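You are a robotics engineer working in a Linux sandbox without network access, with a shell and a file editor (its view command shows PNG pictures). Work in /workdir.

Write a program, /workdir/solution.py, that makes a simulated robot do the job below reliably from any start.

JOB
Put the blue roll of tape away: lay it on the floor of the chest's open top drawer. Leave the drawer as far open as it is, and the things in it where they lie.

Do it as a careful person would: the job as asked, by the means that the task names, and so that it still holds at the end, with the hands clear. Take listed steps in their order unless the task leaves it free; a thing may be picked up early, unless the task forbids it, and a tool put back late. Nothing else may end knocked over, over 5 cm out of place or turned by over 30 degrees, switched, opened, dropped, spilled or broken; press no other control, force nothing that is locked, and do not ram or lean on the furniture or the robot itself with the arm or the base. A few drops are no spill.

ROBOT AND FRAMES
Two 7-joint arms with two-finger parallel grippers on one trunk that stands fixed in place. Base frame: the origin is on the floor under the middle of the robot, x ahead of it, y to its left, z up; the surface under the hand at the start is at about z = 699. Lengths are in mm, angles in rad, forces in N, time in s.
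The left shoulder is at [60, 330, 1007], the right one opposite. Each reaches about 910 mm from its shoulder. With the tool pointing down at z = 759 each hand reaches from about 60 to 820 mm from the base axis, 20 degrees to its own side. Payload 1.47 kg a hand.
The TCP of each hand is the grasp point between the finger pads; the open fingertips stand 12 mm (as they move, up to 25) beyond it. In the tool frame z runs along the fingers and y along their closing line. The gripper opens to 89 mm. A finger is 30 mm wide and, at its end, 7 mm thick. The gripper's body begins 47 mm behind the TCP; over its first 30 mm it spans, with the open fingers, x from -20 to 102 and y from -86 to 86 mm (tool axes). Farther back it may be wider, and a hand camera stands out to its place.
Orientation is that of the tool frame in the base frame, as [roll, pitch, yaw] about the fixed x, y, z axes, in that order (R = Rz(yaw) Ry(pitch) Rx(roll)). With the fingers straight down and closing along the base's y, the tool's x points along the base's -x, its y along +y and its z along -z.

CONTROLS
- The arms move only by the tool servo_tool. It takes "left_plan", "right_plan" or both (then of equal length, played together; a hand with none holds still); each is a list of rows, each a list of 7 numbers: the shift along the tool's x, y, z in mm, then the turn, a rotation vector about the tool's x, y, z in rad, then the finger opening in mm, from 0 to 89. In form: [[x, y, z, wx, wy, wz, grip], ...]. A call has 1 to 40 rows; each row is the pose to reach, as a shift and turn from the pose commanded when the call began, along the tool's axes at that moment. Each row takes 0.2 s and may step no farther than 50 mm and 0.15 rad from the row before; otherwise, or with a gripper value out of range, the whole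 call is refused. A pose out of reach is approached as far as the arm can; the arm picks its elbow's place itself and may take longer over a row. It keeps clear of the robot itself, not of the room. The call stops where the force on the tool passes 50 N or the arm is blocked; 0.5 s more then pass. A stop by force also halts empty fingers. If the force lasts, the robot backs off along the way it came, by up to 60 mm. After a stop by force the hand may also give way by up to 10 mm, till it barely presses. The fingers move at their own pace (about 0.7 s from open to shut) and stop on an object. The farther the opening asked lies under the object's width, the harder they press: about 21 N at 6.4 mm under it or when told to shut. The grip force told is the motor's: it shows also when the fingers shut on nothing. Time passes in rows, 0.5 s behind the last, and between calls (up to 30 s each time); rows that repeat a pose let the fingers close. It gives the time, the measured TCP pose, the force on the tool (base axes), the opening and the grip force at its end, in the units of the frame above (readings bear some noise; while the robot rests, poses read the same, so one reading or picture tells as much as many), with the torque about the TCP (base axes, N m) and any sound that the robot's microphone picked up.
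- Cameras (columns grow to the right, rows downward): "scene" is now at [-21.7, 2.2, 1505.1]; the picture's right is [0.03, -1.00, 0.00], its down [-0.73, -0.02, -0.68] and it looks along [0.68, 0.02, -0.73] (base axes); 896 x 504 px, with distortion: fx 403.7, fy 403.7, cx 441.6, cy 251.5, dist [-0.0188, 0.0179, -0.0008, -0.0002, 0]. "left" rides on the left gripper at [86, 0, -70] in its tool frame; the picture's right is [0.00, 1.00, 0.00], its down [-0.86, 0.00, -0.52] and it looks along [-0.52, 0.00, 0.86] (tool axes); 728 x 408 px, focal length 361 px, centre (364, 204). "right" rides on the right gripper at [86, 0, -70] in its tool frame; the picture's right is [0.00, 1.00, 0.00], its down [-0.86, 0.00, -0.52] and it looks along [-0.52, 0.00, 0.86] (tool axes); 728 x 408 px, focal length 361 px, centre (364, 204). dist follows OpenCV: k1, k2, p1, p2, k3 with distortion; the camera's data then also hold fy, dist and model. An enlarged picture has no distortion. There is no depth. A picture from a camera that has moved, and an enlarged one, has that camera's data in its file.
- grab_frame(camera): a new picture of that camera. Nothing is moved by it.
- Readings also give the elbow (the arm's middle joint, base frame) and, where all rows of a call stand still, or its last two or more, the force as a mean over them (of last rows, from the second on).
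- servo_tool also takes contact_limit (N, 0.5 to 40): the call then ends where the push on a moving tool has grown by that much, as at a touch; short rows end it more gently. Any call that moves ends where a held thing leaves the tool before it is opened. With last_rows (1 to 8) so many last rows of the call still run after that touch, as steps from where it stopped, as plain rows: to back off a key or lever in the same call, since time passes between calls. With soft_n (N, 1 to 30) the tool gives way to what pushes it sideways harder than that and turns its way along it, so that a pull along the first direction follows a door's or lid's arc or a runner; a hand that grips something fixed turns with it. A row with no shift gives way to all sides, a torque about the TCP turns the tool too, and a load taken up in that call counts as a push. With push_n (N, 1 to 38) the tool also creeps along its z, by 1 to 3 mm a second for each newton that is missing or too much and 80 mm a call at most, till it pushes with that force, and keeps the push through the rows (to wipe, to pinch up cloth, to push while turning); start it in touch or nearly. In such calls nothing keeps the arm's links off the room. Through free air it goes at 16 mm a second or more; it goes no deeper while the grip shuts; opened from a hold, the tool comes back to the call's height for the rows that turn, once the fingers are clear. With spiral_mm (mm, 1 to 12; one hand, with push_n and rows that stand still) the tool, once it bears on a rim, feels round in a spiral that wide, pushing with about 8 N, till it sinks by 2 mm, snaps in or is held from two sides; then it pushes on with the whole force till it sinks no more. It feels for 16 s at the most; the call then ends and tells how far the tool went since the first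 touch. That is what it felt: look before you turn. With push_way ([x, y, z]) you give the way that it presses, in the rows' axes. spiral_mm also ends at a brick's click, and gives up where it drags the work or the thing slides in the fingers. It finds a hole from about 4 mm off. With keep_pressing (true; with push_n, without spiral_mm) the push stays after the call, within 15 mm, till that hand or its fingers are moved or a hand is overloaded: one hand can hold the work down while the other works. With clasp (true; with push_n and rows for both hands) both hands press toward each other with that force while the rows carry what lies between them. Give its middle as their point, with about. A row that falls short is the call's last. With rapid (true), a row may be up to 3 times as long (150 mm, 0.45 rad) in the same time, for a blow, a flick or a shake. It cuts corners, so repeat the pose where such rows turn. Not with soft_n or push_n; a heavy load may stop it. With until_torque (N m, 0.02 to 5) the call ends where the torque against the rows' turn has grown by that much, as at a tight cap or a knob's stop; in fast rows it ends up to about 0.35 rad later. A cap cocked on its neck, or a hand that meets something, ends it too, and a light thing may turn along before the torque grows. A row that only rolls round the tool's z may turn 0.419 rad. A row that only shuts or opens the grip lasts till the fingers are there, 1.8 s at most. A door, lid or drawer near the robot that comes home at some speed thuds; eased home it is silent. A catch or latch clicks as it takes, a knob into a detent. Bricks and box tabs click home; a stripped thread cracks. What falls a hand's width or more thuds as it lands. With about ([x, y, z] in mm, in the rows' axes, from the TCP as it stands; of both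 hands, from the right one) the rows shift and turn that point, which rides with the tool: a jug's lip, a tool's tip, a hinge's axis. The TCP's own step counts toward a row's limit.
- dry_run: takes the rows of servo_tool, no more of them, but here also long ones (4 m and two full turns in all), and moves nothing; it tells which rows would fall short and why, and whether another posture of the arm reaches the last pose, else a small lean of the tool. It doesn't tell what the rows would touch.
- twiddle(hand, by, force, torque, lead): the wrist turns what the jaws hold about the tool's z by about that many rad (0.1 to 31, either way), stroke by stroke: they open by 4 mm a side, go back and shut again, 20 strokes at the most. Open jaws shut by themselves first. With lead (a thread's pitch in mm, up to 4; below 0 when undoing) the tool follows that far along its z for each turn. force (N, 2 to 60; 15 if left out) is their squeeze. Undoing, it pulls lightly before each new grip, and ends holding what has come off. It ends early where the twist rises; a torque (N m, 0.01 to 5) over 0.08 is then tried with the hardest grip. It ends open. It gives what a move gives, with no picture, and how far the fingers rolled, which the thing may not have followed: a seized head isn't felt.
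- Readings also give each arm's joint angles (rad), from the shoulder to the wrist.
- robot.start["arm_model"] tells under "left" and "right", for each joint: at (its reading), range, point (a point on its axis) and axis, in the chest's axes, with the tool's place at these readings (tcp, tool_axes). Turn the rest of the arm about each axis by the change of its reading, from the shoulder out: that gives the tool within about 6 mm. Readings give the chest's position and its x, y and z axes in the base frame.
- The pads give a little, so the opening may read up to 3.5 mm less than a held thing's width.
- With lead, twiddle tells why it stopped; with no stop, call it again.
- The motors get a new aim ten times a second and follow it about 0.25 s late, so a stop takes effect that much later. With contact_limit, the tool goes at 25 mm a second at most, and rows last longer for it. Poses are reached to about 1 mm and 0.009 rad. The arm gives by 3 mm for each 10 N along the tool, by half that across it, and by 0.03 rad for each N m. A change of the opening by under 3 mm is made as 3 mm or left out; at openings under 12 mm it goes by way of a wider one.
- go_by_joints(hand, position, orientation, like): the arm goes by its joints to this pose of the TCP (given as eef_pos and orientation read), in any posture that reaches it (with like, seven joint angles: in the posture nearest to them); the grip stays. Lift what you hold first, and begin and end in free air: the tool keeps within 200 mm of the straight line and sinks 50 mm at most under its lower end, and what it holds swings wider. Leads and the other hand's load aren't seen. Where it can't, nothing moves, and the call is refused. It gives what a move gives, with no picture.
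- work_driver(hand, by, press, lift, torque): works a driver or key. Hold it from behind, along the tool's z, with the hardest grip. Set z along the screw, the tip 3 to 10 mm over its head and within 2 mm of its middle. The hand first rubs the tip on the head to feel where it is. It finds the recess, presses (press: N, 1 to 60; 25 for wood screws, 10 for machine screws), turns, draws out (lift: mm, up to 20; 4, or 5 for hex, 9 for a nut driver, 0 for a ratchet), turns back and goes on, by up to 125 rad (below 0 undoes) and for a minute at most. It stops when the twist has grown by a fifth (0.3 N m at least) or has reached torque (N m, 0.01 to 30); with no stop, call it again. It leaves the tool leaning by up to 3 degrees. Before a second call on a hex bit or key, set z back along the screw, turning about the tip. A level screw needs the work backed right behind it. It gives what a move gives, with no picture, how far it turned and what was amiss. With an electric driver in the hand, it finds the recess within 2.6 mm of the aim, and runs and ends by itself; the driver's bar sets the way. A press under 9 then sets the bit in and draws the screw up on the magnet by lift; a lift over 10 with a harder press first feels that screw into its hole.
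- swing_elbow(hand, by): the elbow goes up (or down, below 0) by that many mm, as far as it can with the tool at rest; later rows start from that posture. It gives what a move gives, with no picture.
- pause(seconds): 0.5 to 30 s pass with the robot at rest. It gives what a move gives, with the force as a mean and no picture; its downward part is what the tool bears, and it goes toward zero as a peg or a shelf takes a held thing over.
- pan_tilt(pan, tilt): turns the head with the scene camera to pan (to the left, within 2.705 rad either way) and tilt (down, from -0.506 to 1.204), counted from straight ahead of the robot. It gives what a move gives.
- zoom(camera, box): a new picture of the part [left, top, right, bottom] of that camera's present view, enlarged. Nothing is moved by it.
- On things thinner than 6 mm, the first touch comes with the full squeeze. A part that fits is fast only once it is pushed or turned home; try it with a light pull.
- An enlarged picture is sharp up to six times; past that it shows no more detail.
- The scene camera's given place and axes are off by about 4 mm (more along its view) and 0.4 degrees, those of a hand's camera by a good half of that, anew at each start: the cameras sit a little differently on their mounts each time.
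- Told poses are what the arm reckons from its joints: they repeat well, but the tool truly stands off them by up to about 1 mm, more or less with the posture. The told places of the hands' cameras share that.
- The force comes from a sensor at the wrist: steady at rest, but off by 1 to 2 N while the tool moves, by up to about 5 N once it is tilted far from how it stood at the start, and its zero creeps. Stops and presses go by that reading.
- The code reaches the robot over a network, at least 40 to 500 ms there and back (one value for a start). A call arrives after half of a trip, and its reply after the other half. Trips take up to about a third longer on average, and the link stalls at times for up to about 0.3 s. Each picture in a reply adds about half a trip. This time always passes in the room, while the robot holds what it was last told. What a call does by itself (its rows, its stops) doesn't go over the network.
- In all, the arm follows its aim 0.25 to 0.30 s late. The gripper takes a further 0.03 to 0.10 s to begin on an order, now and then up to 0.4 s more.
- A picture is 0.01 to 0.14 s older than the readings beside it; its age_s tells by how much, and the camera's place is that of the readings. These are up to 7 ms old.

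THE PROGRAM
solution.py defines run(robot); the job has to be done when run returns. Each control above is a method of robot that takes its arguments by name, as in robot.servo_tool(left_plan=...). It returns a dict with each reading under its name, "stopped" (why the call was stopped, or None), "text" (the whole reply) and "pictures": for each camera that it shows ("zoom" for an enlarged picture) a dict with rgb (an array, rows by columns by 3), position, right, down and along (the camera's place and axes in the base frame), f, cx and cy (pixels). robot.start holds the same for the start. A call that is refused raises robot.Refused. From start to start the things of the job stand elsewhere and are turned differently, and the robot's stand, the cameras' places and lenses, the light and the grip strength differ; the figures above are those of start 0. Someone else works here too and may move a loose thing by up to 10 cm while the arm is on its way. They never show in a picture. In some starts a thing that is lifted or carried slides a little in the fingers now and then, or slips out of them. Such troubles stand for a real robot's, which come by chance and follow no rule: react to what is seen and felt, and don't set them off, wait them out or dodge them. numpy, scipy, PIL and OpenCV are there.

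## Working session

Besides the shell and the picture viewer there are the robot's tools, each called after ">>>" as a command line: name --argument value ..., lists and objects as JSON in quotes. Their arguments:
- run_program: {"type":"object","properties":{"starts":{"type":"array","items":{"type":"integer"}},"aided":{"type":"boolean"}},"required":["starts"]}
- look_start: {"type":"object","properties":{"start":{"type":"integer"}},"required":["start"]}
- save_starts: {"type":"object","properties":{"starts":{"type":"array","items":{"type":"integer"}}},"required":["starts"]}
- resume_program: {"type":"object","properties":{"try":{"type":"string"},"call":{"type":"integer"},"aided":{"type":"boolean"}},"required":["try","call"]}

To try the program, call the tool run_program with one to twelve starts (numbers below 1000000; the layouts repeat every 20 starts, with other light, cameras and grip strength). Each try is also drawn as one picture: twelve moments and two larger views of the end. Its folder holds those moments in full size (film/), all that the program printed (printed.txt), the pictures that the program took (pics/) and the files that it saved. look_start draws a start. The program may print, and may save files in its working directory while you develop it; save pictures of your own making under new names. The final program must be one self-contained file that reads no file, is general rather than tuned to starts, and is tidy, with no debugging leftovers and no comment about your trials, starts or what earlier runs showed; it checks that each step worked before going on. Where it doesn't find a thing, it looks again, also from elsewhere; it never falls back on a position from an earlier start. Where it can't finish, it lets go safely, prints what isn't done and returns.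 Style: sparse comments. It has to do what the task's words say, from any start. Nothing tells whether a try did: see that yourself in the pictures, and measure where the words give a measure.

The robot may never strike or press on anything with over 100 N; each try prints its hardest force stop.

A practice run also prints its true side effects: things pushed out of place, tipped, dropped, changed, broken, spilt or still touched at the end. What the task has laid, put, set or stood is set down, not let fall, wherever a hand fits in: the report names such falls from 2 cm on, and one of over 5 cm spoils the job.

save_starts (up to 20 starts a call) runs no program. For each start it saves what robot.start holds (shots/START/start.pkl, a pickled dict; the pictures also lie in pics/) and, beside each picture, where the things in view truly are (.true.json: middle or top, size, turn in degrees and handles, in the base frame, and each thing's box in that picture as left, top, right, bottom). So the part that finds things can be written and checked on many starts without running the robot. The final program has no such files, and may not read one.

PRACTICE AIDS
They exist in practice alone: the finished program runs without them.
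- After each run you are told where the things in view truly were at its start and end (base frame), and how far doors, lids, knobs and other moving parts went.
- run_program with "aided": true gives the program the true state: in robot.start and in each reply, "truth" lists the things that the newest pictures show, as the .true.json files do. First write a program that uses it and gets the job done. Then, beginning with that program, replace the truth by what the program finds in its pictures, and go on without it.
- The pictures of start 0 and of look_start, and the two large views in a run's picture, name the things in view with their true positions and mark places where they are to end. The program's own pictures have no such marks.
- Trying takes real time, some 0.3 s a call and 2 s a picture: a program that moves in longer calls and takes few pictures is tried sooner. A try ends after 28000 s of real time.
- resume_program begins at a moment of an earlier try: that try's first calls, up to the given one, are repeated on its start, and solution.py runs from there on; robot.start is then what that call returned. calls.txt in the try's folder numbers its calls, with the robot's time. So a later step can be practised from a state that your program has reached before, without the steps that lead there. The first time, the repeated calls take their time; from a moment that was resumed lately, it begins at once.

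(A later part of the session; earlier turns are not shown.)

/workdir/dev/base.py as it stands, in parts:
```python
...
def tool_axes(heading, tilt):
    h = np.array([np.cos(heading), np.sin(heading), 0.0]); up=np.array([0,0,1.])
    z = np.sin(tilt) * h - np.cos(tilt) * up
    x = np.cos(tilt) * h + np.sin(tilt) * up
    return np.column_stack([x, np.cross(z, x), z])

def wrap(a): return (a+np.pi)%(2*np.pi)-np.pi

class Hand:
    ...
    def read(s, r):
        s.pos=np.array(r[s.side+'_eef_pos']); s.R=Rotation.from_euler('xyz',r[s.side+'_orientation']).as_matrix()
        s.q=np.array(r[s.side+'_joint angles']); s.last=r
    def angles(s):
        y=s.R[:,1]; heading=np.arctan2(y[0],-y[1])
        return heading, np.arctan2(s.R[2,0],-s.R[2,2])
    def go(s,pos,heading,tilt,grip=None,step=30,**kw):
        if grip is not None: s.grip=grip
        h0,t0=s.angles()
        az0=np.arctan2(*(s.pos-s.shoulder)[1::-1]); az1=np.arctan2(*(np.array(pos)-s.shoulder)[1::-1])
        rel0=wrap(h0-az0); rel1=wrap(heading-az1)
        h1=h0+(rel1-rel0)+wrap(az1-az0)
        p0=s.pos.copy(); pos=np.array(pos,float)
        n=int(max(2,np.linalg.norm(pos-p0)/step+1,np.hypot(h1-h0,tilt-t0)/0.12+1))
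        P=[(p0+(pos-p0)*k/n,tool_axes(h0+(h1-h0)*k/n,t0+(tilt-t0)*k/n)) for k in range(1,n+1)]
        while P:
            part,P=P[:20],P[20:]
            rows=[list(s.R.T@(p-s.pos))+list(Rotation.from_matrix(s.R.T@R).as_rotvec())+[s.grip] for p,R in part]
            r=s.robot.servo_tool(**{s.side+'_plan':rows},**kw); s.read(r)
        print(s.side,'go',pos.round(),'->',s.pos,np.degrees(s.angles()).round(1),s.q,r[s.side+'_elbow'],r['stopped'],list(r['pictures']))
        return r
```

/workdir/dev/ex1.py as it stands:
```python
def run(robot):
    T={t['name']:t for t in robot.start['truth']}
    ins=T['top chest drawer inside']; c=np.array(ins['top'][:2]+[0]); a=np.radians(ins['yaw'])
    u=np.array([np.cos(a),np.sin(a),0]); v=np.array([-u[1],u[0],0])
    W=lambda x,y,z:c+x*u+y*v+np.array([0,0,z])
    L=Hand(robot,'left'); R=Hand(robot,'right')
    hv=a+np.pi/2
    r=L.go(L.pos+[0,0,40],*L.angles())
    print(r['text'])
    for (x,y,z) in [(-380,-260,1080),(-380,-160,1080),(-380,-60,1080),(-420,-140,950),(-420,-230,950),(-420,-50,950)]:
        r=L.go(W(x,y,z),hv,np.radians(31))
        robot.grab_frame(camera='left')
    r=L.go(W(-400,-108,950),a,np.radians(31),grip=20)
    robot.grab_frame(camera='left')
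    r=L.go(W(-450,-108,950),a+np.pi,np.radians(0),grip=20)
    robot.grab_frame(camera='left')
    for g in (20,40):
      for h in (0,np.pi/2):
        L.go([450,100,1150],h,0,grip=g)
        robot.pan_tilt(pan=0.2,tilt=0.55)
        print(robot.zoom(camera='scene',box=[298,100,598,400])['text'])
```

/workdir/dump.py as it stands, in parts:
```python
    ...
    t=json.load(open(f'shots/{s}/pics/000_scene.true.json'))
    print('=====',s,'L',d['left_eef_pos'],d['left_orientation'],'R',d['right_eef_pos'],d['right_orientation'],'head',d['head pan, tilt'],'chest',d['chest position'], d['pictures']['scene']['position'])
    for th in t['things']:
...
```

View /workdir/runs/002_start10/film.png

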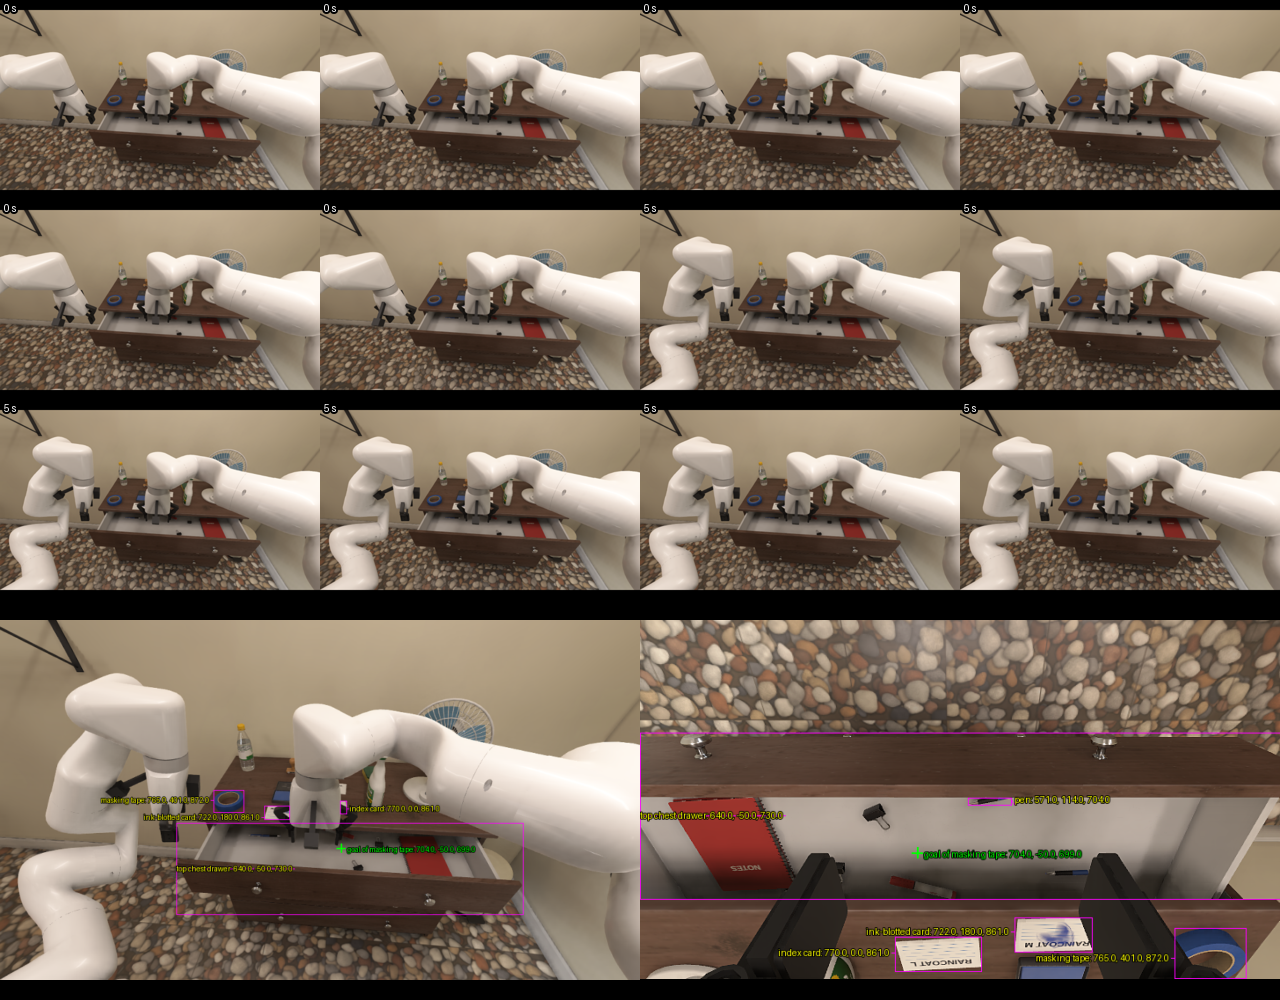

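```bash
cd /workdir; python3 - <<'E'
s=open('dev/base.py').read()
s=s.replace("rel0=wrap(h0-az0);","j=s.q[6]*(1 if s.side=='left' else -1); rel0=j+wrap(h0-az0-j);")
open('dev/base.py','w').write(s)
s=open('dev/ex1.py').read()
s=s.replace("    r=L.go(L.pos+[0,0,40],*L.angles())\n    print(r['text'])\n","    R.go([300,-350,1150],-2.8+6.283,0) if 0 else None\n")
s=s.replace("r=L.go(W(-450,-108,950),a+np.pi,np.radians(0),grip=20)","r=L.go(W(-400,-108,950),a+np.pi,np.radians(31),grip=20)")
s=s.replace("L.go([450,100,1150],h,0,grip=g)","L.go([450,300,1150],h+0.65,0,grip=g)").replace("pan=0.2,tilt=0.55","pan=0.6,tilt=0.5").replace("[298,100,598,400]","[348,150,548,350]").replace("(0,np.pi/2)","(0,-np.pi/2)")
open('dev/ex1.py','w').write(s)
E
cat dev/base.py dev/ex1.py > solution.py
```

```text
(no output)
```

>>> run_program --starts '[10]' --aided true

```text
start 10: the program ran to its end; ended at 54 s after 30 calls; force stops 0; side effects: none; picture: runs/003_start10/film.png
truly, at the start (base frame, mm): masking tape middle [765.0, 401.0, 872.0], turned 96.0 degrees; top chest drawer inside top [704.0, -50.0, 699.0], turned -90.0 degrees; ink-blotted card middle [722.0, 180.0, 861.0], turned -88.0 degrees; pen middle [571.0, 114.0, 704.0], turned -76.0 degrees; index card middle [770.0, 0.0, 861.0], turned -85.0 degrees; top chest drawer middle [640.0, -50.0, 730.0], slid to 200.0 (shut 0.0, open 373.0)
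truly, at the end (base frame, mm): masking tape middle [765.0, 401.0, 872.0], turned 96.0 degrees; top chest drawer inside top [704.0, -50.0, 699.0], turned -90.0 degrees; ink-blotted card middle [722.0, 180.0, 861.0], turned -88.0 degrees; pen middle [571.0, 114.0, 704.0], turned -76.0 degrees; index card middle [770.0, 0.0, 861.0], turned -85.0 degrees; top chest drawer middle [640.0, -50.0, 730.0], slid to 200.0 (shut 0.0, open 373.0)
truly, parts that move: top chest drawer slides from 0 (shut) to 373 (open) mm: 200 at the start, 200 to 200 on the way, 200 at the end
left go [ 444.  330. 1080.] -> [ 443.3  330.1 1080.7] [ 0.1 31.2] [ 0.333 -0.777 -0.264  2.546 -0.318  0.824  0.248] [-95.0, 397.8, 1251.9] None []
left go [ 544.  330. 1080.] -> [ 544.4  329.1 1079.7] [-0.2 31. ] [ 0.405 -0.393 -0.361  2.288 -0.237  0.691  0.175] [6.1, 372.8, 1297.1] None []
left go [ 644.  330. 1080.] -> [ 644.3  330.5 1080.7] [-0.  30.9] [ 0.452 -0.03  -0.449  1.957 -0.019  0.672  0.012] [104.9, 333.9, 1301.0] None []
left go [564. 370. 950.] -> [562.5 370.  949.3] [-0.  31.1] [ 0.394 -0.154 -0.487  2.477 -0.054  0.262 -0.061] [70.2, 352.0, 1304.1] None []
left go [474. 370. 950.] -> [475.1 370.1 950.4] [-0.  30.9] [ 0.244 -0.485 -0.403  2.744 -0.333  0.328  0.119] [-26.0, 373.0, 1289.1] None []
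left go [654. 370. 950.] -> [653.7 370.3 949.3] [-0.  30.8] [ 0.485  0.175 -0.557  2.131  0.342  0.342 -0.333] [157.0, 309.9, 1288.2] None []
left go [596. 350. 950.] -> [595.7 349.9 950.2] [-89.8  31.2] [ 0.037  0.335 -0.335  1.728  0.653  1.325 -2.094] [204.0, 342.0, 1266.8] None []
left go [596. 350. 950.] -> [596.  350.  950.1] [90.  30.9] [ 0.346  0.295 -0.199  1.784 -0.515  1.201  1.948] [190.0, 294.0, 1271.8] None []
left go [ 450.  300. 1150.] -> [ 450.2  299.3 1150.6] [36.9  0.2] [ 0.367 -0.262 -0.232  1.777 -0.065  1.623  0.784] [40.2, 351.0, 1303.1] None []
2.52 times; it has an f, cx and cy of its own
left go [ 450.  300. 1150.] -> [ 450.5  299.9 1149.7] [-52.8  -0.1] [ 0.531 -0.276 -0.368  1.777 -0.098  1.623 -0.75 ] [42.0, 363.0, 1301.9] None []
2.52 times; it has an f, cx and cy of its own
left go [ 450.  300. 1150.] -> [ 450.3  300.4 1150.1] [37.7  0. ] [ 0.358 -0.264 -0.23   1.78  -0.059  1.618  0.791] [38.8, 351.0, 1303.0] None []
2.52 times; it has an f, cx and cy of its own
left go [ 450.  300. 1150.] -> [ 449.7  299.7 1149.9] [-53.   -0.1] [ 0.576 -0.283 -0.401  1.778 -0.11   1.625 -0.744] [42.0, 366.1, 1302.1] None []
2.52 times; it has an f, cx and cy of its own
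```

```bash
cd /workdir; ls runs/003_start10/pics | grep png; cat > dev/mont.py <<'E'
import sys
from PIL import Image
out,cols,scale=sys.argv[1],int(sys.argv[2]),float(sys.argv[3])
ims=[Image.open(f).convert('RGB') for f in sys.argv[4:]]
ims=[i.resize((int(i.width*scale),int(i.height*scale)),Image.LANCZOS) for i in ims]
w=max(i.width for i in ims);h=max(i.height for i in ims)
m=Image.new('RGB',(w*cols,h*((len(ims)+cols-1)//cols)))
for k,i in enumerate(ims): m.paste(i,(w*(k%cols),h*(k//cols)))
m.save(out)
E
python3 dev/mont.py pics/a.png 2 1 $(ls runs/003_start10/pics/*left.png | tail -8); python3 dev/mont.py pics/b.png 2 1 runs/003_start10/pics/*zoom*.png
```

```text
000_left.png
000_right.png
000_scene.png
004_left.png
006_left.png
008_left.png
011_left.png
013_left.png
015_left.png
018_left.png
022_left.png
026_zoom.png
030_zoom.png
034_zoom.png
038_zoom.png
```

View /workdir/pics/a.png

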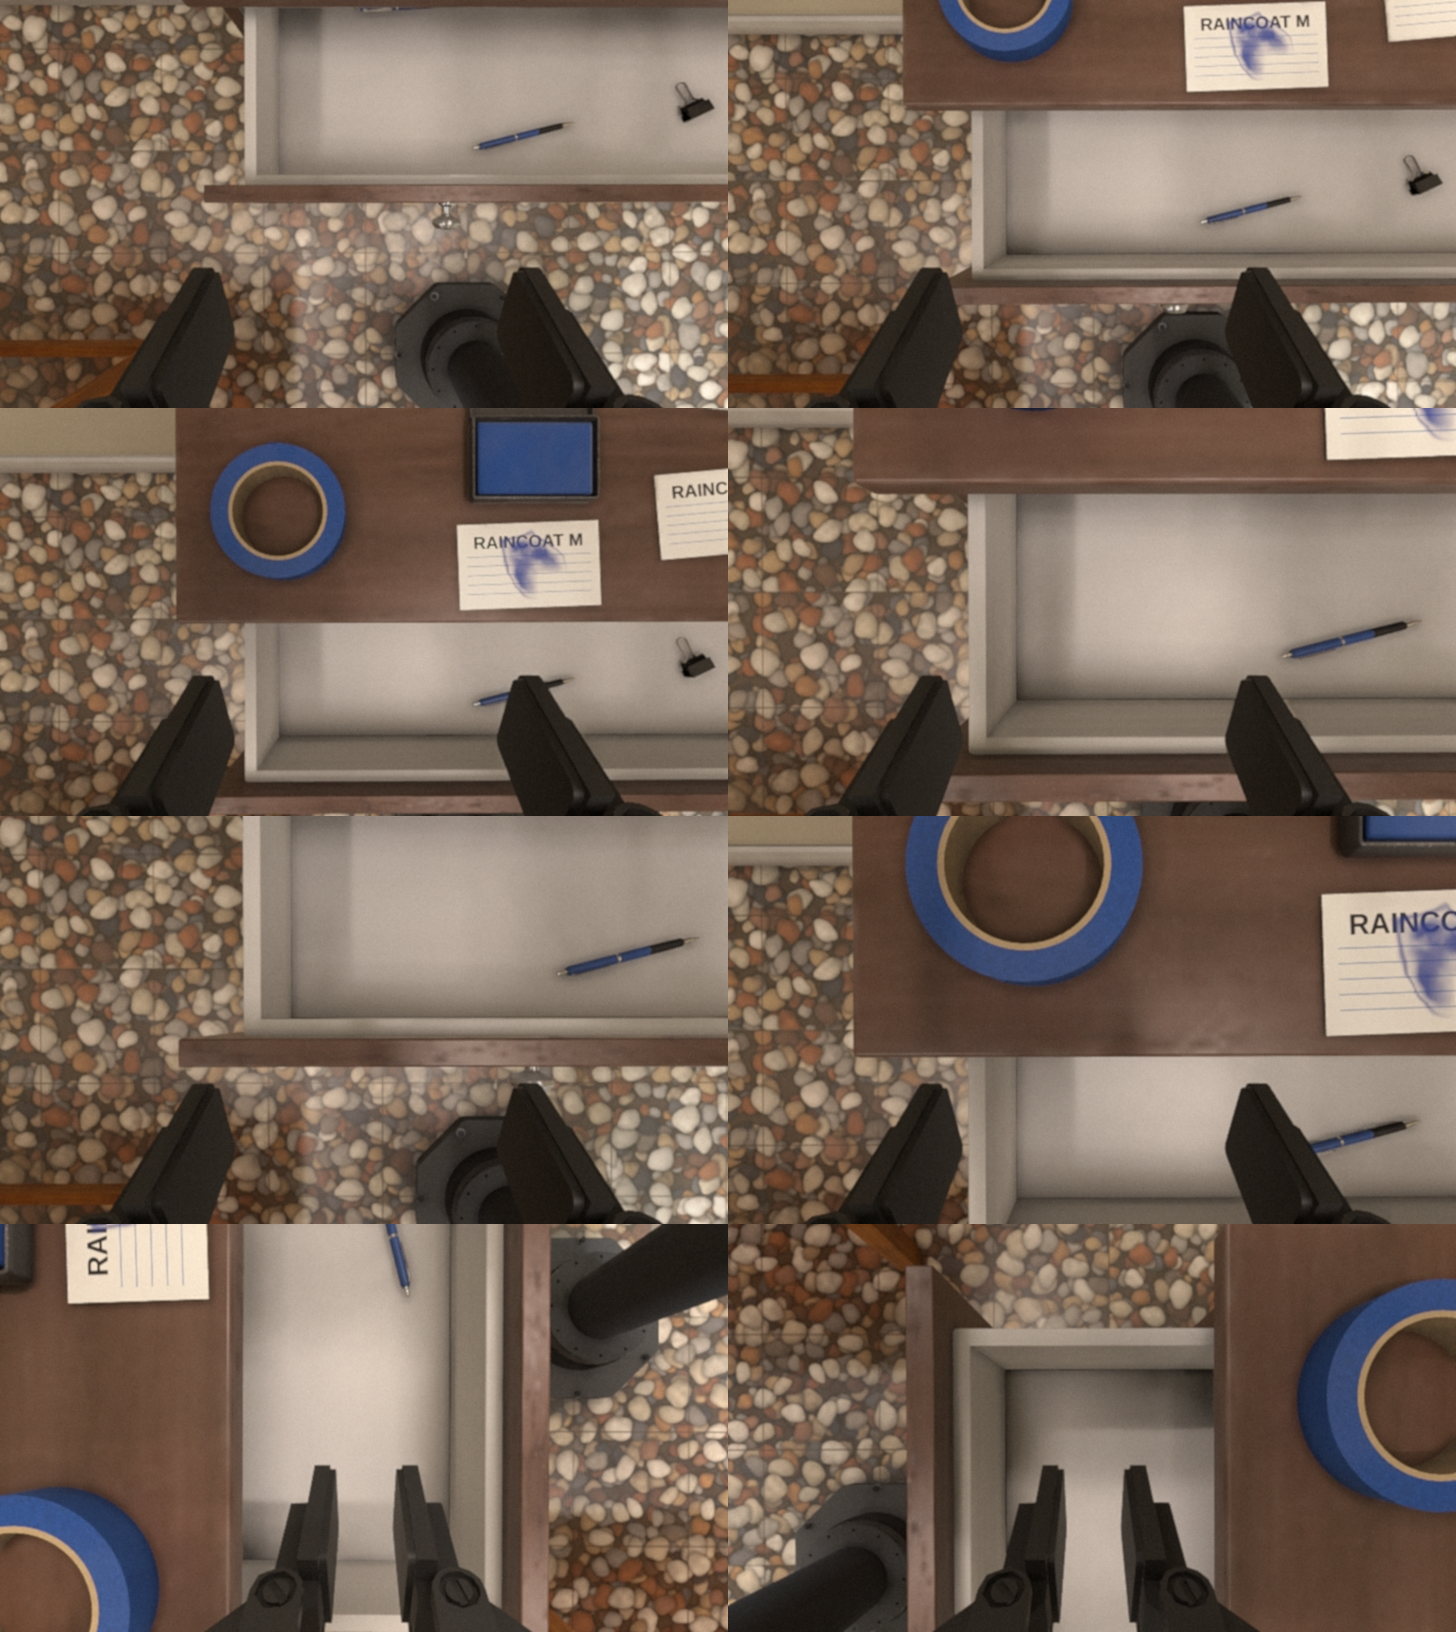

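View /workdir/pics/b.png

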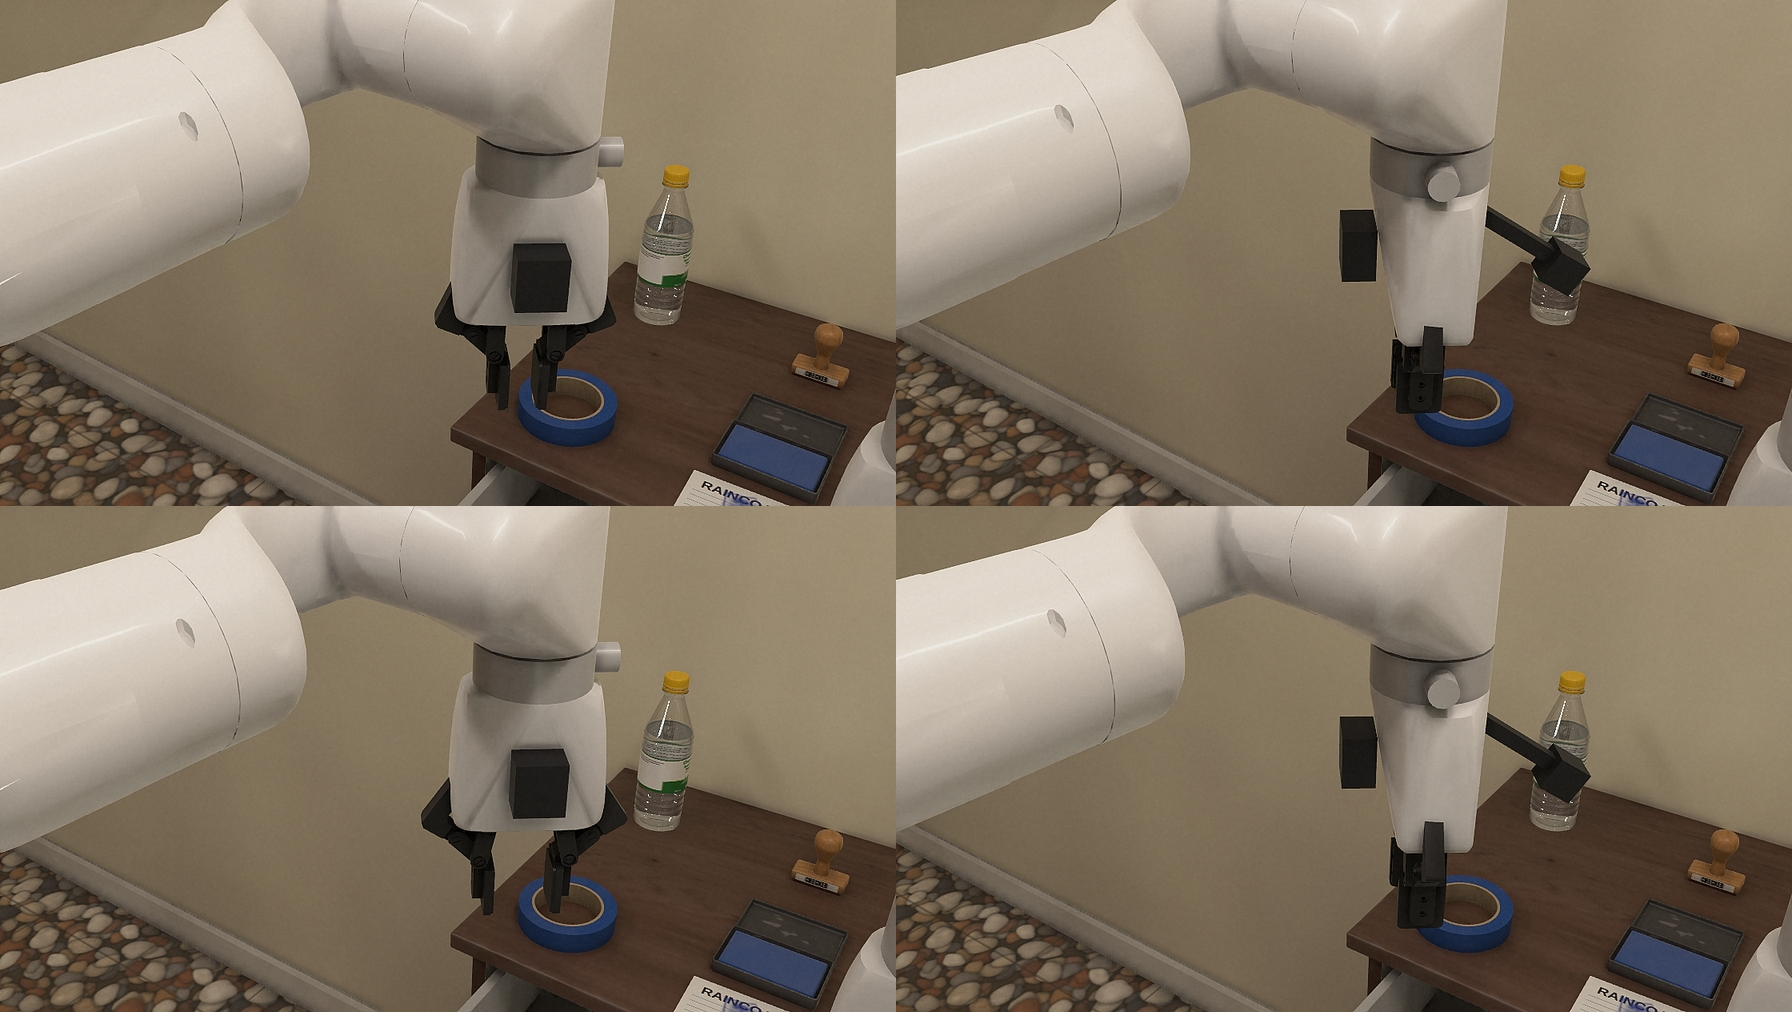

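```bash
cd /workdir; cat > dev/io_.py <<'E'
import json, numpy as np
from PIL import Image
def load(f):
    p=json.load(open(f[:-4]+'.json'))
    for k in ('position','right','down','along','dist'):
        if k in p: p[k]=np.array(p[k],float)
    p['rgb']=np.array(Image.open(f).convert('RGB'))
    return p
def ray(p,x,y):
    return p['along']+p['right']*(x-p['cx'])/p['f']+p['down']*(y-p['cy'])/p['f']
E
cat > dev/m1.py <<'E'
import sys; sys.path.insert(0,'dev')
from io_ import *
import matplotlib
E
cat > dev/m1.py <<'E'
import sys; sys.path.insert(0,'dev')
from io_ import *
from scipy.signal import find_peaks
np.set_printoptions(precision=1,suppress=True,linewidth=200)
# start 10: v = x-704, u = -(y+50)
for n in ('004','006','008','011','013','015'):
    p=load(f'runs/003_start10/pics/{n}_left.png')
    g=p['rgb'][:,345:385].astype(float).mean(1); L=np.log(g+5)
    d=np.linalg.norm(L[2:]-L[:-2],axis=1); pk,_=find_peaks(d,height=0.12)
    print(n,'cam v,z',p['position'][0]-704,p['position'][2])
    for k in pk:
        o=0.5*(d[k-1]-d[k+1])/(d[k-1]-2*d[k]+d[k+1]); r=ray(p,364,k+1+o+0.5)
        print('   row %.1f'%(k+1+o),g[max(k-2,0)].round(),g[min(k+4,407)].round(),' v at z=860,838,800,780,699:',np.array([p['position'][0]-704+r[0]*(z-p['position'][2])/r[2] for z in (860,838,800,780,699)]))
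E
python3 dev/m1.py | grep -v -E "699: \[-(2[4-9]|[3-9][0-9])[0-9]"
cat > dev/m2.py <<'E'
import sys; sys.path.insert(0,'dev')
from io_ import *
import cv2
out=[]
for n,pos,h,ax in (('026',[450.2,299.3,1150.6],36.9,'y'),('034',[450.3,300.4,1150.1],37.7,'y'),('030',[450.5,299.9,1149.7],-52.8,'x')):
    p=load(f'runs/003_start10/pics/{n}_zoom.png'); h=np.radians(h)
    e=np.array([np.cos(h),np.sin(h),0]) if ax=='x' else np.array([np.sin(h),-np.cos(h),0])
    a,b=np.meshgrid(np.arange(-120,120,.4),np.arange(220,-40,-.4))
    P=np.array(pos)+a[...,None]*e+b[...,None]*np.array([0,0,1])-p['position']
    z=P@p['along']; im=cv2.remap(p['rgb'],(P@p['right']/z*p['f']+p['cx']-.5).astype('f4'),(P@p['down']/z*p['f']+p['cy']-.5).astype('f4'),cv2.INTER_LINEAR)
    im=(255*(im/255)**.7).astype('u1')
    for t in range(-120,120,20):
        x=int((t+120)/.4); im[:,x]=(im[:,x]*.5+[127,0,0]); cv2.putText(im,str(t),(x,12),0,.4,(255,255,0))
    for t in range(-20,220,20):
        y=int((220-t)/.4); im[y]=(im[y]*.5+[127,0,0]); cv2.putText(im,str(t),(0,y),0,.4,(255,255,0))
    out.append(im)
Image.fromarray(np.hstack(out)).save('pics/c.png')
E
python3 dev/m2.py
```

```text
004 cam v,z -225.0 1185.1
   row 6.1 [83. 62. 50.] [105.  96.  90.]  v at z=860,838,800,780,699: [-46.1 -34.  -13.1  -2.1  42.5]
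   row 8.6 [89. 72. 64.] [104.  95.  87.]  v at z=860,838,800,780,699: [-48.4 -36.5 -15.8  -5.   39. ]
   row 11.1 [98. 88. 83.] [106.  97.  89.]  v at z=860,838,800,780,699: [-50.7 -38.9 -18.5  -7.8  35.7]
   row 17.1 [106.  97.  89.] [126. 114. 105.]  v at z=860,838,800,780,699: [-56.1 -44.7 -24.9 -14.5  27.6]
   row 174.3 [137. 123. 109.] [157. 143. 128.]  v at z=860,838,800,780,699: [-197.9 -196.  -192.9 -191.2 -184.4]
   row 178.4 [155. 141. 126.] [140. 126. 112.]  v at z=860,838,800,780,699: [-201.6 -200.  -197.2 -195.8 -189.9]
   row 183.9 [140. 126. 112.] [115.  87.  72.]  v at z=860,838,800,780,699: [-206.5 -205.3 -203.1 -202.  -197.3]
   row 202.3 [108.  83.  70.] [155. 137. 120.]  v at z=860,838,800,780,699: [-223.1 -222.9 -222.7 -222.6 -222.1]
006 cam v,z -123.89999999999998 1184.3
   row 101.1 [109.  81.  65.] [114.  87.  72.]  v at z=860,838,800,780,699: [-32.4 -26.2 -15.5  -9.8  13. ]
   row 104.0 [117.  89.  73.] [102.  80.  68.]  v at z=860,838,800,780,699: [-35.  -29.  -18.6 -13.1   9.1]
   row 109.9 [102.  80.  68.] [163. 150. 140.]  v at z=860,838,800,780,699: [-40.3 -34.6 -24.8 -19.7   1.2]
   row 251.7 [116. 105.  93.] [112. 100.  87.]  v at z=860,838,800,780,699: [-167.8 -170.7 -175.9 -178.6 -189.5]
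   row 254.5 [108.  97.  86.] [121. 108.  94.]  v at z=860,838,800,780,699: [-170.2 -173.3 -178.7 -181.6 -193.2]
   row 268.0 [132. 118. 102.] [170. 156. 142.]  v at z=860,838,800,780,699: [-182.4 -186.3 -193.2 -196.8 -211.4]
   row 274.3 [170. 156. 142.] [130. 117. 105.]  v at z=860,838,800,780,699: [-188.  -192.4 -199.9 -203.9 -219.9]
   row 279.1 [134. 122. 108.] [83. 69. 58.]  v at z=860,838,800,780,699: [-192.3 -197.  -205.  -209.2 -226.3]
   row 287.0 [84. 69. 58.] [125.  97.  82.]  v at z=860,838,800,780,699: [-199.4 -204.5 -213.4 -218.1 -236.9]
   row 303.7 [116.  90.  77.] [131. 109.  92.]  v at z=860,838,800,780,699: [-214.4 -220.6 -231.2 -236.7 -259.4]
   row 317.1 [107.  93.  84.] [135. 119. 105.]  v at z=860,838,800,780,699: [-226.5 -233.5 -245.5 -251.8 -277.4]
008 cam v,z -24.5 1184.0
   row 214.2 [115.  89.  76.] [184. 170. 158.]  v at z=860,838,800,780,699: [-34.4 -35.1 -36.2 -36.8 -39.3]
   row 322.0 [117. 106.  94.] [93. 84. 74.]  v at z=860,838,800,780,699: [-131.3 -138.5 -151.  -157.6 -184.3]
   row 325.9 [101.  91.  80.] [84. 75. 66.]  v at z=860,838,800,780,699: [-134.7 -142.2 -155.1 -161.9 -189.5]
   row 328.8 [84. 76. 66.] [97. 87. 76.]  v at z=860,838,800,780,699: [-137.4 -145.  -158.3 -165.2 -193.4]
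   row 332.2 [84. 75. 66.] [110.  99.  86.]  v at z=860,838,800,780,699: [-140.4 -148.3 -161.9 -169.  -198. ]
   row 361.5 [117. 105.  90.] [158. 144. 130.]  v at z=860,838,800,780,699: [-166.7 -176.4 -193.  -201.8 -237.4]
   row 367.9 [156. 143. 129.] [127. 115. 103.]  v at z=860,838,800,780,699: [-172.5 -182.6 -199.9 -209.  -246.1]
   row 373.1 [129. 117. 104.] [54. 40. 32.]  v at z=860,838,800,780,699: [-177.2 -187.6 -205.5 -214.9 -253.1]
   row 387.8 [64. 48. 38.] [115.  86.  73.]  v at z=860,838,800,780,699: [-190.3 -201.6 -221.1 -231.3 -272.7]
   row 405.2 [105.  79.  65.] [136. 115.  95.]  v at z=860,838,800,780,699: [-206.  -218.3 -239.6 -250.8 -296.1]
011 cam v,z -105.20000000000005 1053.5
   row 69.4 [111.  81.  65.] [125.  96.  80.]  v at z=860,838,800,780,699: [-33.5 -25.4 -11.3  -3.9  26.1]
   row 73.4 [125.  96.  80.] [96. 72. 58.]  v at z=860,838,800,780,699: [-35.7 -27.8 -14.1  -6.9  22.2]
   row 85.3 [94. 75. 63.] [146. 134. 124.]  v at z=860,838,800,780,699: [-42.  -34.9 -22.5 -15.9  10.5]
   row 289.2 [105.  94.  83.] [93. 83. 72.]  v at z=860,838,800,780,699: [-151.4 -156.6 -165.7 -170.4 -189.8]
   row 292.0 [92. 83. 73.] [105.  93.  81.]  v at z=860,838,800,780,699: [-152.9 -158.3 -167.7 -172.6 -192.5]
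   row 328.4 [121. 109.  94.] [173. 158. 142.]  v at z=860,838,800,780,699: [-172.4 -180.1 -193.3 -200.2 -228.3]
   row 341.5 [153. 139. 123.] [113. 101.  90.]  v at z=860,838,800,780,699: [-179.4 -187.9 -202.4 -210.1 -241.2]
   row 345.8 [121. 109.  97.] [56. 43. 35.]  v at z=860,838,800,780,699: [-181.7 -190.4 -205.5 -213.4 -245.4]
   row 351.2 [54. 42. 33.] [68. 53. 43.]  v at z=860,838,800,780,699: [-184.6 -193.7 -209.3 -217.5 -250.7]
   row 366.0 [68. 52. 42.] [116.  88.  74.]  v at z=860,838,800,780,699: [-192.6 -202.5 -219.7 -228.7 -265.3]
   row 393.4 [112.  84.  70.] [141. 119.  99.]  v at z=860,838,800,780,699: [-207.3 -218.9 -238.9 -249.5 -292.2]
013 cam v,z -192.8 1054.3
   row 198.8 [110.  98.  86.] [128. 115. 102.]  v at z=860,838,800,780,699: [-191.3 -191.2 -190.9 -190.7 -190.1]
   row 201.8 [104.  93.  82.] [151. 137. 121.]  v at z=860,838,800,780,699: [-192.9 -192.9 -193.  -193.  -193. ]
   row 217.7 [121. 108.  95.] [101.  87.  74.]  v at z=860,838,800,780,699: [-201.5 -202.4 -204.1 -205.  -208.6]
   row 221.9 [102.  90.  77.] [90. 67. 54.]  v at z=860,838,800,780,699: [-203.7 -205.  -207.1 -208.3 -212.8]
   row 250.2 [91. 67. 55.] [154. 134. 118.]  v at z=860,838,800,780,699: [-219.  -221.9 -227.1 -229.8 -240.7]
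   row 265.2 [157. 136. 119.] [160. 138. 118.]  v at z=860,838,800,780,699: [-227.1 -231.  -237.7 -241.2 -255.5]
   row 267.8 [160. 138. 119.] [161. 138. 119.]  v at z=860,838,800,780,699: [-228.5 -232.5 -239.5 -243.2 -258.1]
015 cam v,z -13.799999999999955 1053.5
   row 237.1 [92. 70. 57.] [126. 109.  98.]  v at z=860,838,800,780,699: [-32.6 -34.8 -38.5 -40.4 -48.3]
   row 240.0 [95. 72. 59.] [180. 166. 154.]  v at z=860,838,800,780,699: [-34.2 -36.5 -40.5 -42.6 -51.2]
   row 380.8 [100.  90.  79.] [80. 71. 62.]  v at z=860,838,800,780,699: [-109.9 -120.8 -139.7 -149.6 -189.8]
   row 383.1 [92. 83. 74.] [86. 77. 66.]  v at z=860,838,800,780,699: [-111.2 -122.2 -141.3 -151.4 -192.2]
   row 387.0 [80. 71. 62.] [99. 89. 77.]  v at z=860,838,800,780,699: [-113.2 -124.5 -144.1 -154.3 -196. ]
```

View /workdir/pics/c.png

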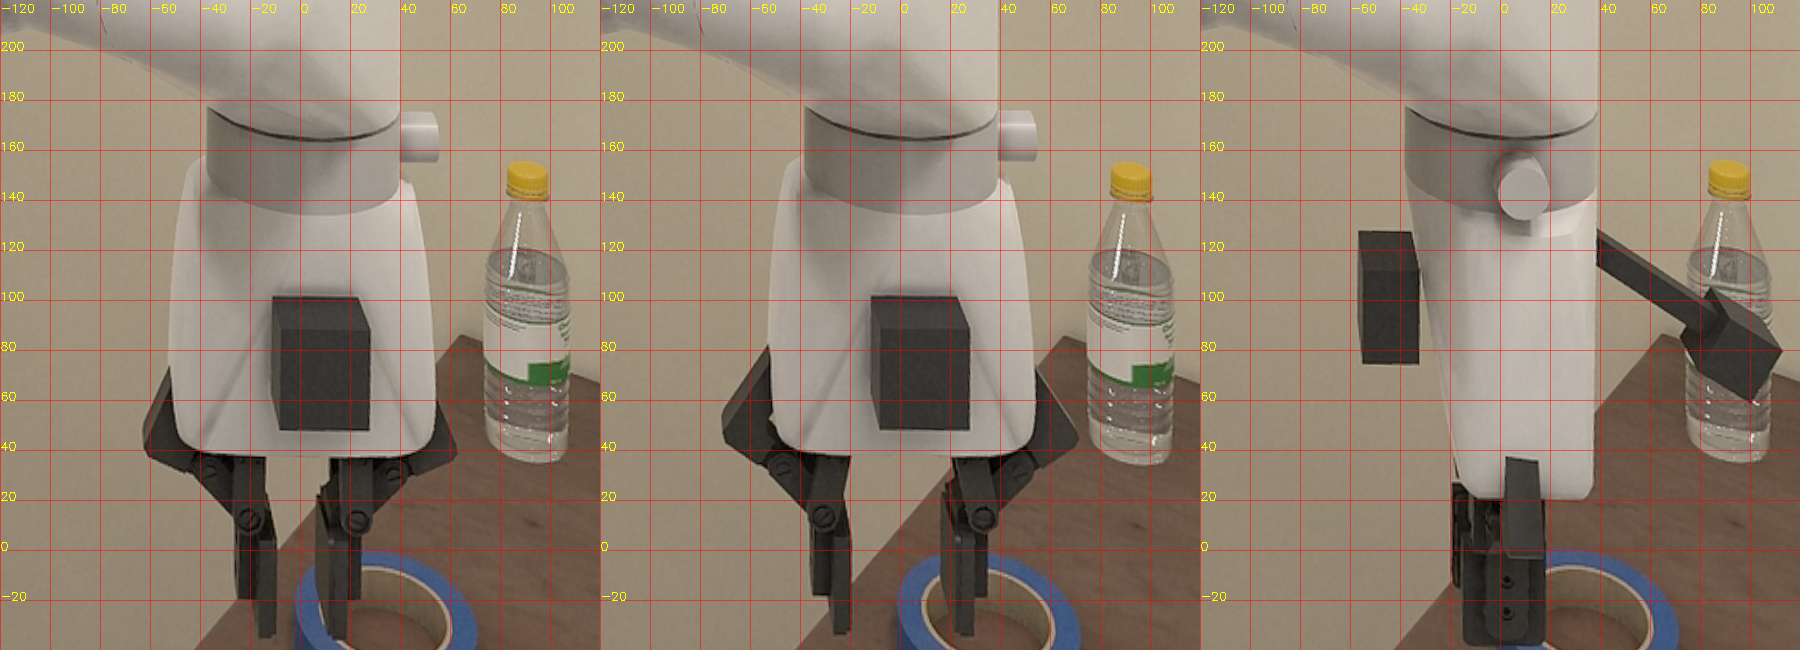

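```bash
cd /workdir; cat > dev/clr.py <<'E'
import sys; sys.path.insert(0,'dev')
from base import *
def box(x0,x1,y0,y1,b0,b1,s=5):
    g=np.stack(np.meshgrid(*[np.linspace(a,b,int(abs(b-a)/s)+2) for a,b in((x0,x1),(y0,y1),(-b0,-b1))]),-1).reshape(-1,3); return g
def hand(w):
    k=63+(w-20)*.4
    P=[box(-15,15,-w/2-8,w/2+8,-25,-10),box(-16,16,-w/2-19,w/2+19,-10,18),box(-22,22,-53,53,47,80),box(-37,37,-50,50,80,150),box(-38,38,-38,38,150,290),box(-10,10,38,56,150,170),box(-56,-32,-18,18,80,123),box(74,112,-15,15,62,100),box(37,80,-6,6,85,125)]
    for t in np.linspace(0,1,6):
        y=(w/2+19)*(1-t)+k*t; P.append(box(-8,8,-y,y,15+30*t,15+30*t+1))
    P.append(box(-8,8,-k,k,42,56))
    return np.vstack(P)
def dist(v,z):
    d=lambda a,b:np.where((a>0)|(b>0),np.hypot(np.maximum(a,0),np.maximum(b,0)),np.maximum(a,b))
    return np.minimum.reduce([d(-35-v,np.abs(z-849)-11),d(-8-v,np.abs(z-830)-30),d(np.abs(v+214)-9,z-836),d(np.abs(v+205)-12,z-800)])
for tilt in (0,15,30):
  for side in (1,-1):
    for yaw in (-30,-15,0,15,30,45):
        R=tool_axes(np.radians(yaw),np.radians(tilt)); H=hand(22)@R.T; H=np.unique(H[:,1:].round(0),axis=0)
        dz=25*np.cos(np.radians(tilt))+15*np.sin(np.radians(tilt))+2.5
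        cv=-side*45*R[1,1]+ (25*np.sin(np.radians(tilt))-6)*np.sin(np.radians(yaw))*(tilt>0)
        T=np.array([(cv+a,-dz+b) for a in np.linspace(-56,56,15) for b in (0,8,16,25)])
        A=np.vstack([H,T]); vs=np.arange(-180,-40,2.); out=[]
        for z in np.arange(699+dz,900,8):
            c=dist(A[None,:,0]+vs[:,None],A[None,:,1]+z).min(1); out.append((c.max(),vs[c.argmax()],z))
        o=np.array(out); print(tilt,side,yaw,'min %.1f at z %.0f'%(o[:,0].min(),o[o[:,0].argmin(),2]),'final',o[0,:2].round(), o[::2,1] if (side==1 and yaw==0) else '')
E
python3 dev/clr.py
cat > dev/col.py <<'E'
import sys; sys.path.insert(0,'dev')
from io_ import *
for s in range(20):
    p=load(f'shots/{s}/pics/000_scene.png'); t=json.load(open(f'shots/{s}/pics/000_scene.true.json'))
    b=[x for x in t['things'] if x['name']=='masking tape'][0].get('box')
    if not b: continue
    a=p['rgb'][b[1]:b[3],b[0]:b[2]].astype(float).reshape(-1,3); f=(a[:,2]-a[:,0])/(a[:,2]+a[:,0]+20)
    print(s,np.percentile(f,[10,70,90]).round(2),np.median(a[f>.15],0),np.median(a[f<0],0),end=' | ' if s%2==0 else '\n')
E
python3 dev/col.py
```

```text
0 1 -30 min 13.0 at z 726 final [  13. -110.] 
0 1 -15 min 17.0 at z 726 final [  17. -112.] 
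0 1 0 min 15.7 at z 798 final [  21. -108.] [-108. -108. -108. -118. -122. -128. -146. -156. -156. -162. -168.]
0 1 15 min 17.0 at z 726 final [  17. -112.] 
0 1 30 min 14.0 at z 742 final [  16. -116.] 
0 1 45 min 7.0 at z 742 final [  12. -120.] 
0 -1 -30 min 0.0 at z 726 final [  0. -98.] 
0 -1 -15 min -3.0 at z 790 final [ -0. -94.] 
0 -1 0 min -4.0 at z 790 final [  3. -88.] 
0 -1 15 min -3.0 at z 790 final [ -0. -94.] 
0 -1 30 min -4.0 at z 742 final [  0. -98.] 
0 -1 45 min -8.8 at z 750 final [   3. -102.] 
15 1 -30 min 11.0 at z 730 final [  11. -128.] 
15 1 -15 min 14.0 at z 730 final [  14. -118.] 
15 1 0 min 15.5 at z 802 final [  21. -108.] [-108. -108. -108. -118. -122. -128. -146. -156. -156. -162. -168.]
15 1 15 min 15.4 at z 802 final [  20. -106.] 
15 1 30 min 14.1 at z 730 final [  14. -106.] 
15 1 45 min 5.2 at z 730 final [   5. -112.] 
15 -1 -30 min -8.2 at z 730 final [  -8. -146.] 
15 -1 -15 min -4.6 at z 730 final [ -5. -98.] 
15 -1 0 min -4.0 at z 794 final [  3. -88.] 
15 -1 15 min -2.0 at z 794 final [  4. -90.] 
15 -1 30 min 2.0 at z 754 final [  2. -94.] 
15 -1 45 min -3.0 at z 754 final [  -0. -106.] 
30 1 -30 min 6.0 at z 731 final [   6. -138.] 
30 1 -15 min 11.0 at z 731 final [  11. -124.] 
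30 1 0 min 15.5 at z 803 final [  21. -108.] [-108. -108. -108. -116. -122. -126. -144. -156. -156. -162. -168.]
30 1 15 min 13.5 at z 803 final [  21. -100.] 
30 1 30 min 13.0 at z 731 final [ 13. -94.] 
30 1 45 min 2.0 at z 731 final [  2. -94.] 
30 -1 -30 min -8.8 at z 731 final [  -9. -150.] 
30 -1 -15 min -8.1 at z 731 final [  -8. -140.] 
30 -1 0 min -4.0 at z 795 final [  3. -88.] 
30 -1 15 min 1.0 at z 803 final [  8. -86.] 
30 -1 30 min 9.0 at z 803 final [  9. -92.] 
30 -1 45 min 2.0 at z 731 final [  2. -94.] 
0 [-0.28  0.26  0.35] [35.  51.5 79. ] [76. 55. 42.] | 1 [-0.29  0.24  0.35] [47. 63. 98.] [79. 58. 45.]
2 [-0.29  0.2   0.33] [31. 45. 72.] [74. 56. 41.] | 3 [-0.29  0.24  0.34] [43.  57.  91.5] [87. 65. 49.]
4 [-0.27  0.28  0.38] [ 51.  70. 107.] [86. 64. 51.] | 5 [-0.27  0.2   0.32] [41. 55. 88.] [89. 68. 54.]
6 [-0.26  0.23  0.35] [39. 53. 81.] [73. 57. 44.] | 7 [-0.26  0.24  0.36] [46. 63. 94.] [83. 62. 50.]
8 [-0.25  0.27  0.37] [43.  59.5 92. ] [83. 63. 51.] | 9 [-0.22 -0.01  0.07] [nan nan nan] [89.5 77.  75. ]
10 [-0.27  0.28  0.37] [38. 53. 78.] [67. 49. 38.] | 11 [-0.28  0.27  0.36] [32. 47. 70.] [59. 45. 34.]
12 [-0.26  0.22  0.35] [34. 47. 78.] [74. 56. 44.] | 13 [-0.28  0.22  0.35] [31. 42. 71.] [71. 51. 40.]
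14 [-0.27  0.21  0.35] [33.5 47.  77.5] [73.5 55.  42. ] | 15 [-0.29  0.14  0.32] [36. 49. 79.] [80. 59. 46.]
16 [-0.27  0.23  0.36] [37. 50. 83.] [76. 56. 45.] | 17 [-0.31  0.2   0.31] [45. 57. 81.] [77.5 55.  42. ]
18 [-0.26  0.26  0.36] [ 53.  70. 102.] [89. 67. 53.] | 19 [-0.25  0.21  0.36] [42.  57.5 95. ] [89.  68.  54.5]
numpy/_core/fromnumeric.py:3860: RuntimeWarning: Mean of empty slice.
  return _methods._mean(a, axis=axis, dtype=dtype,
numpy/_core/_methods.py:136: RuntimeWarning: invalid value encountered in divide
  ret = um.true_divide(
```

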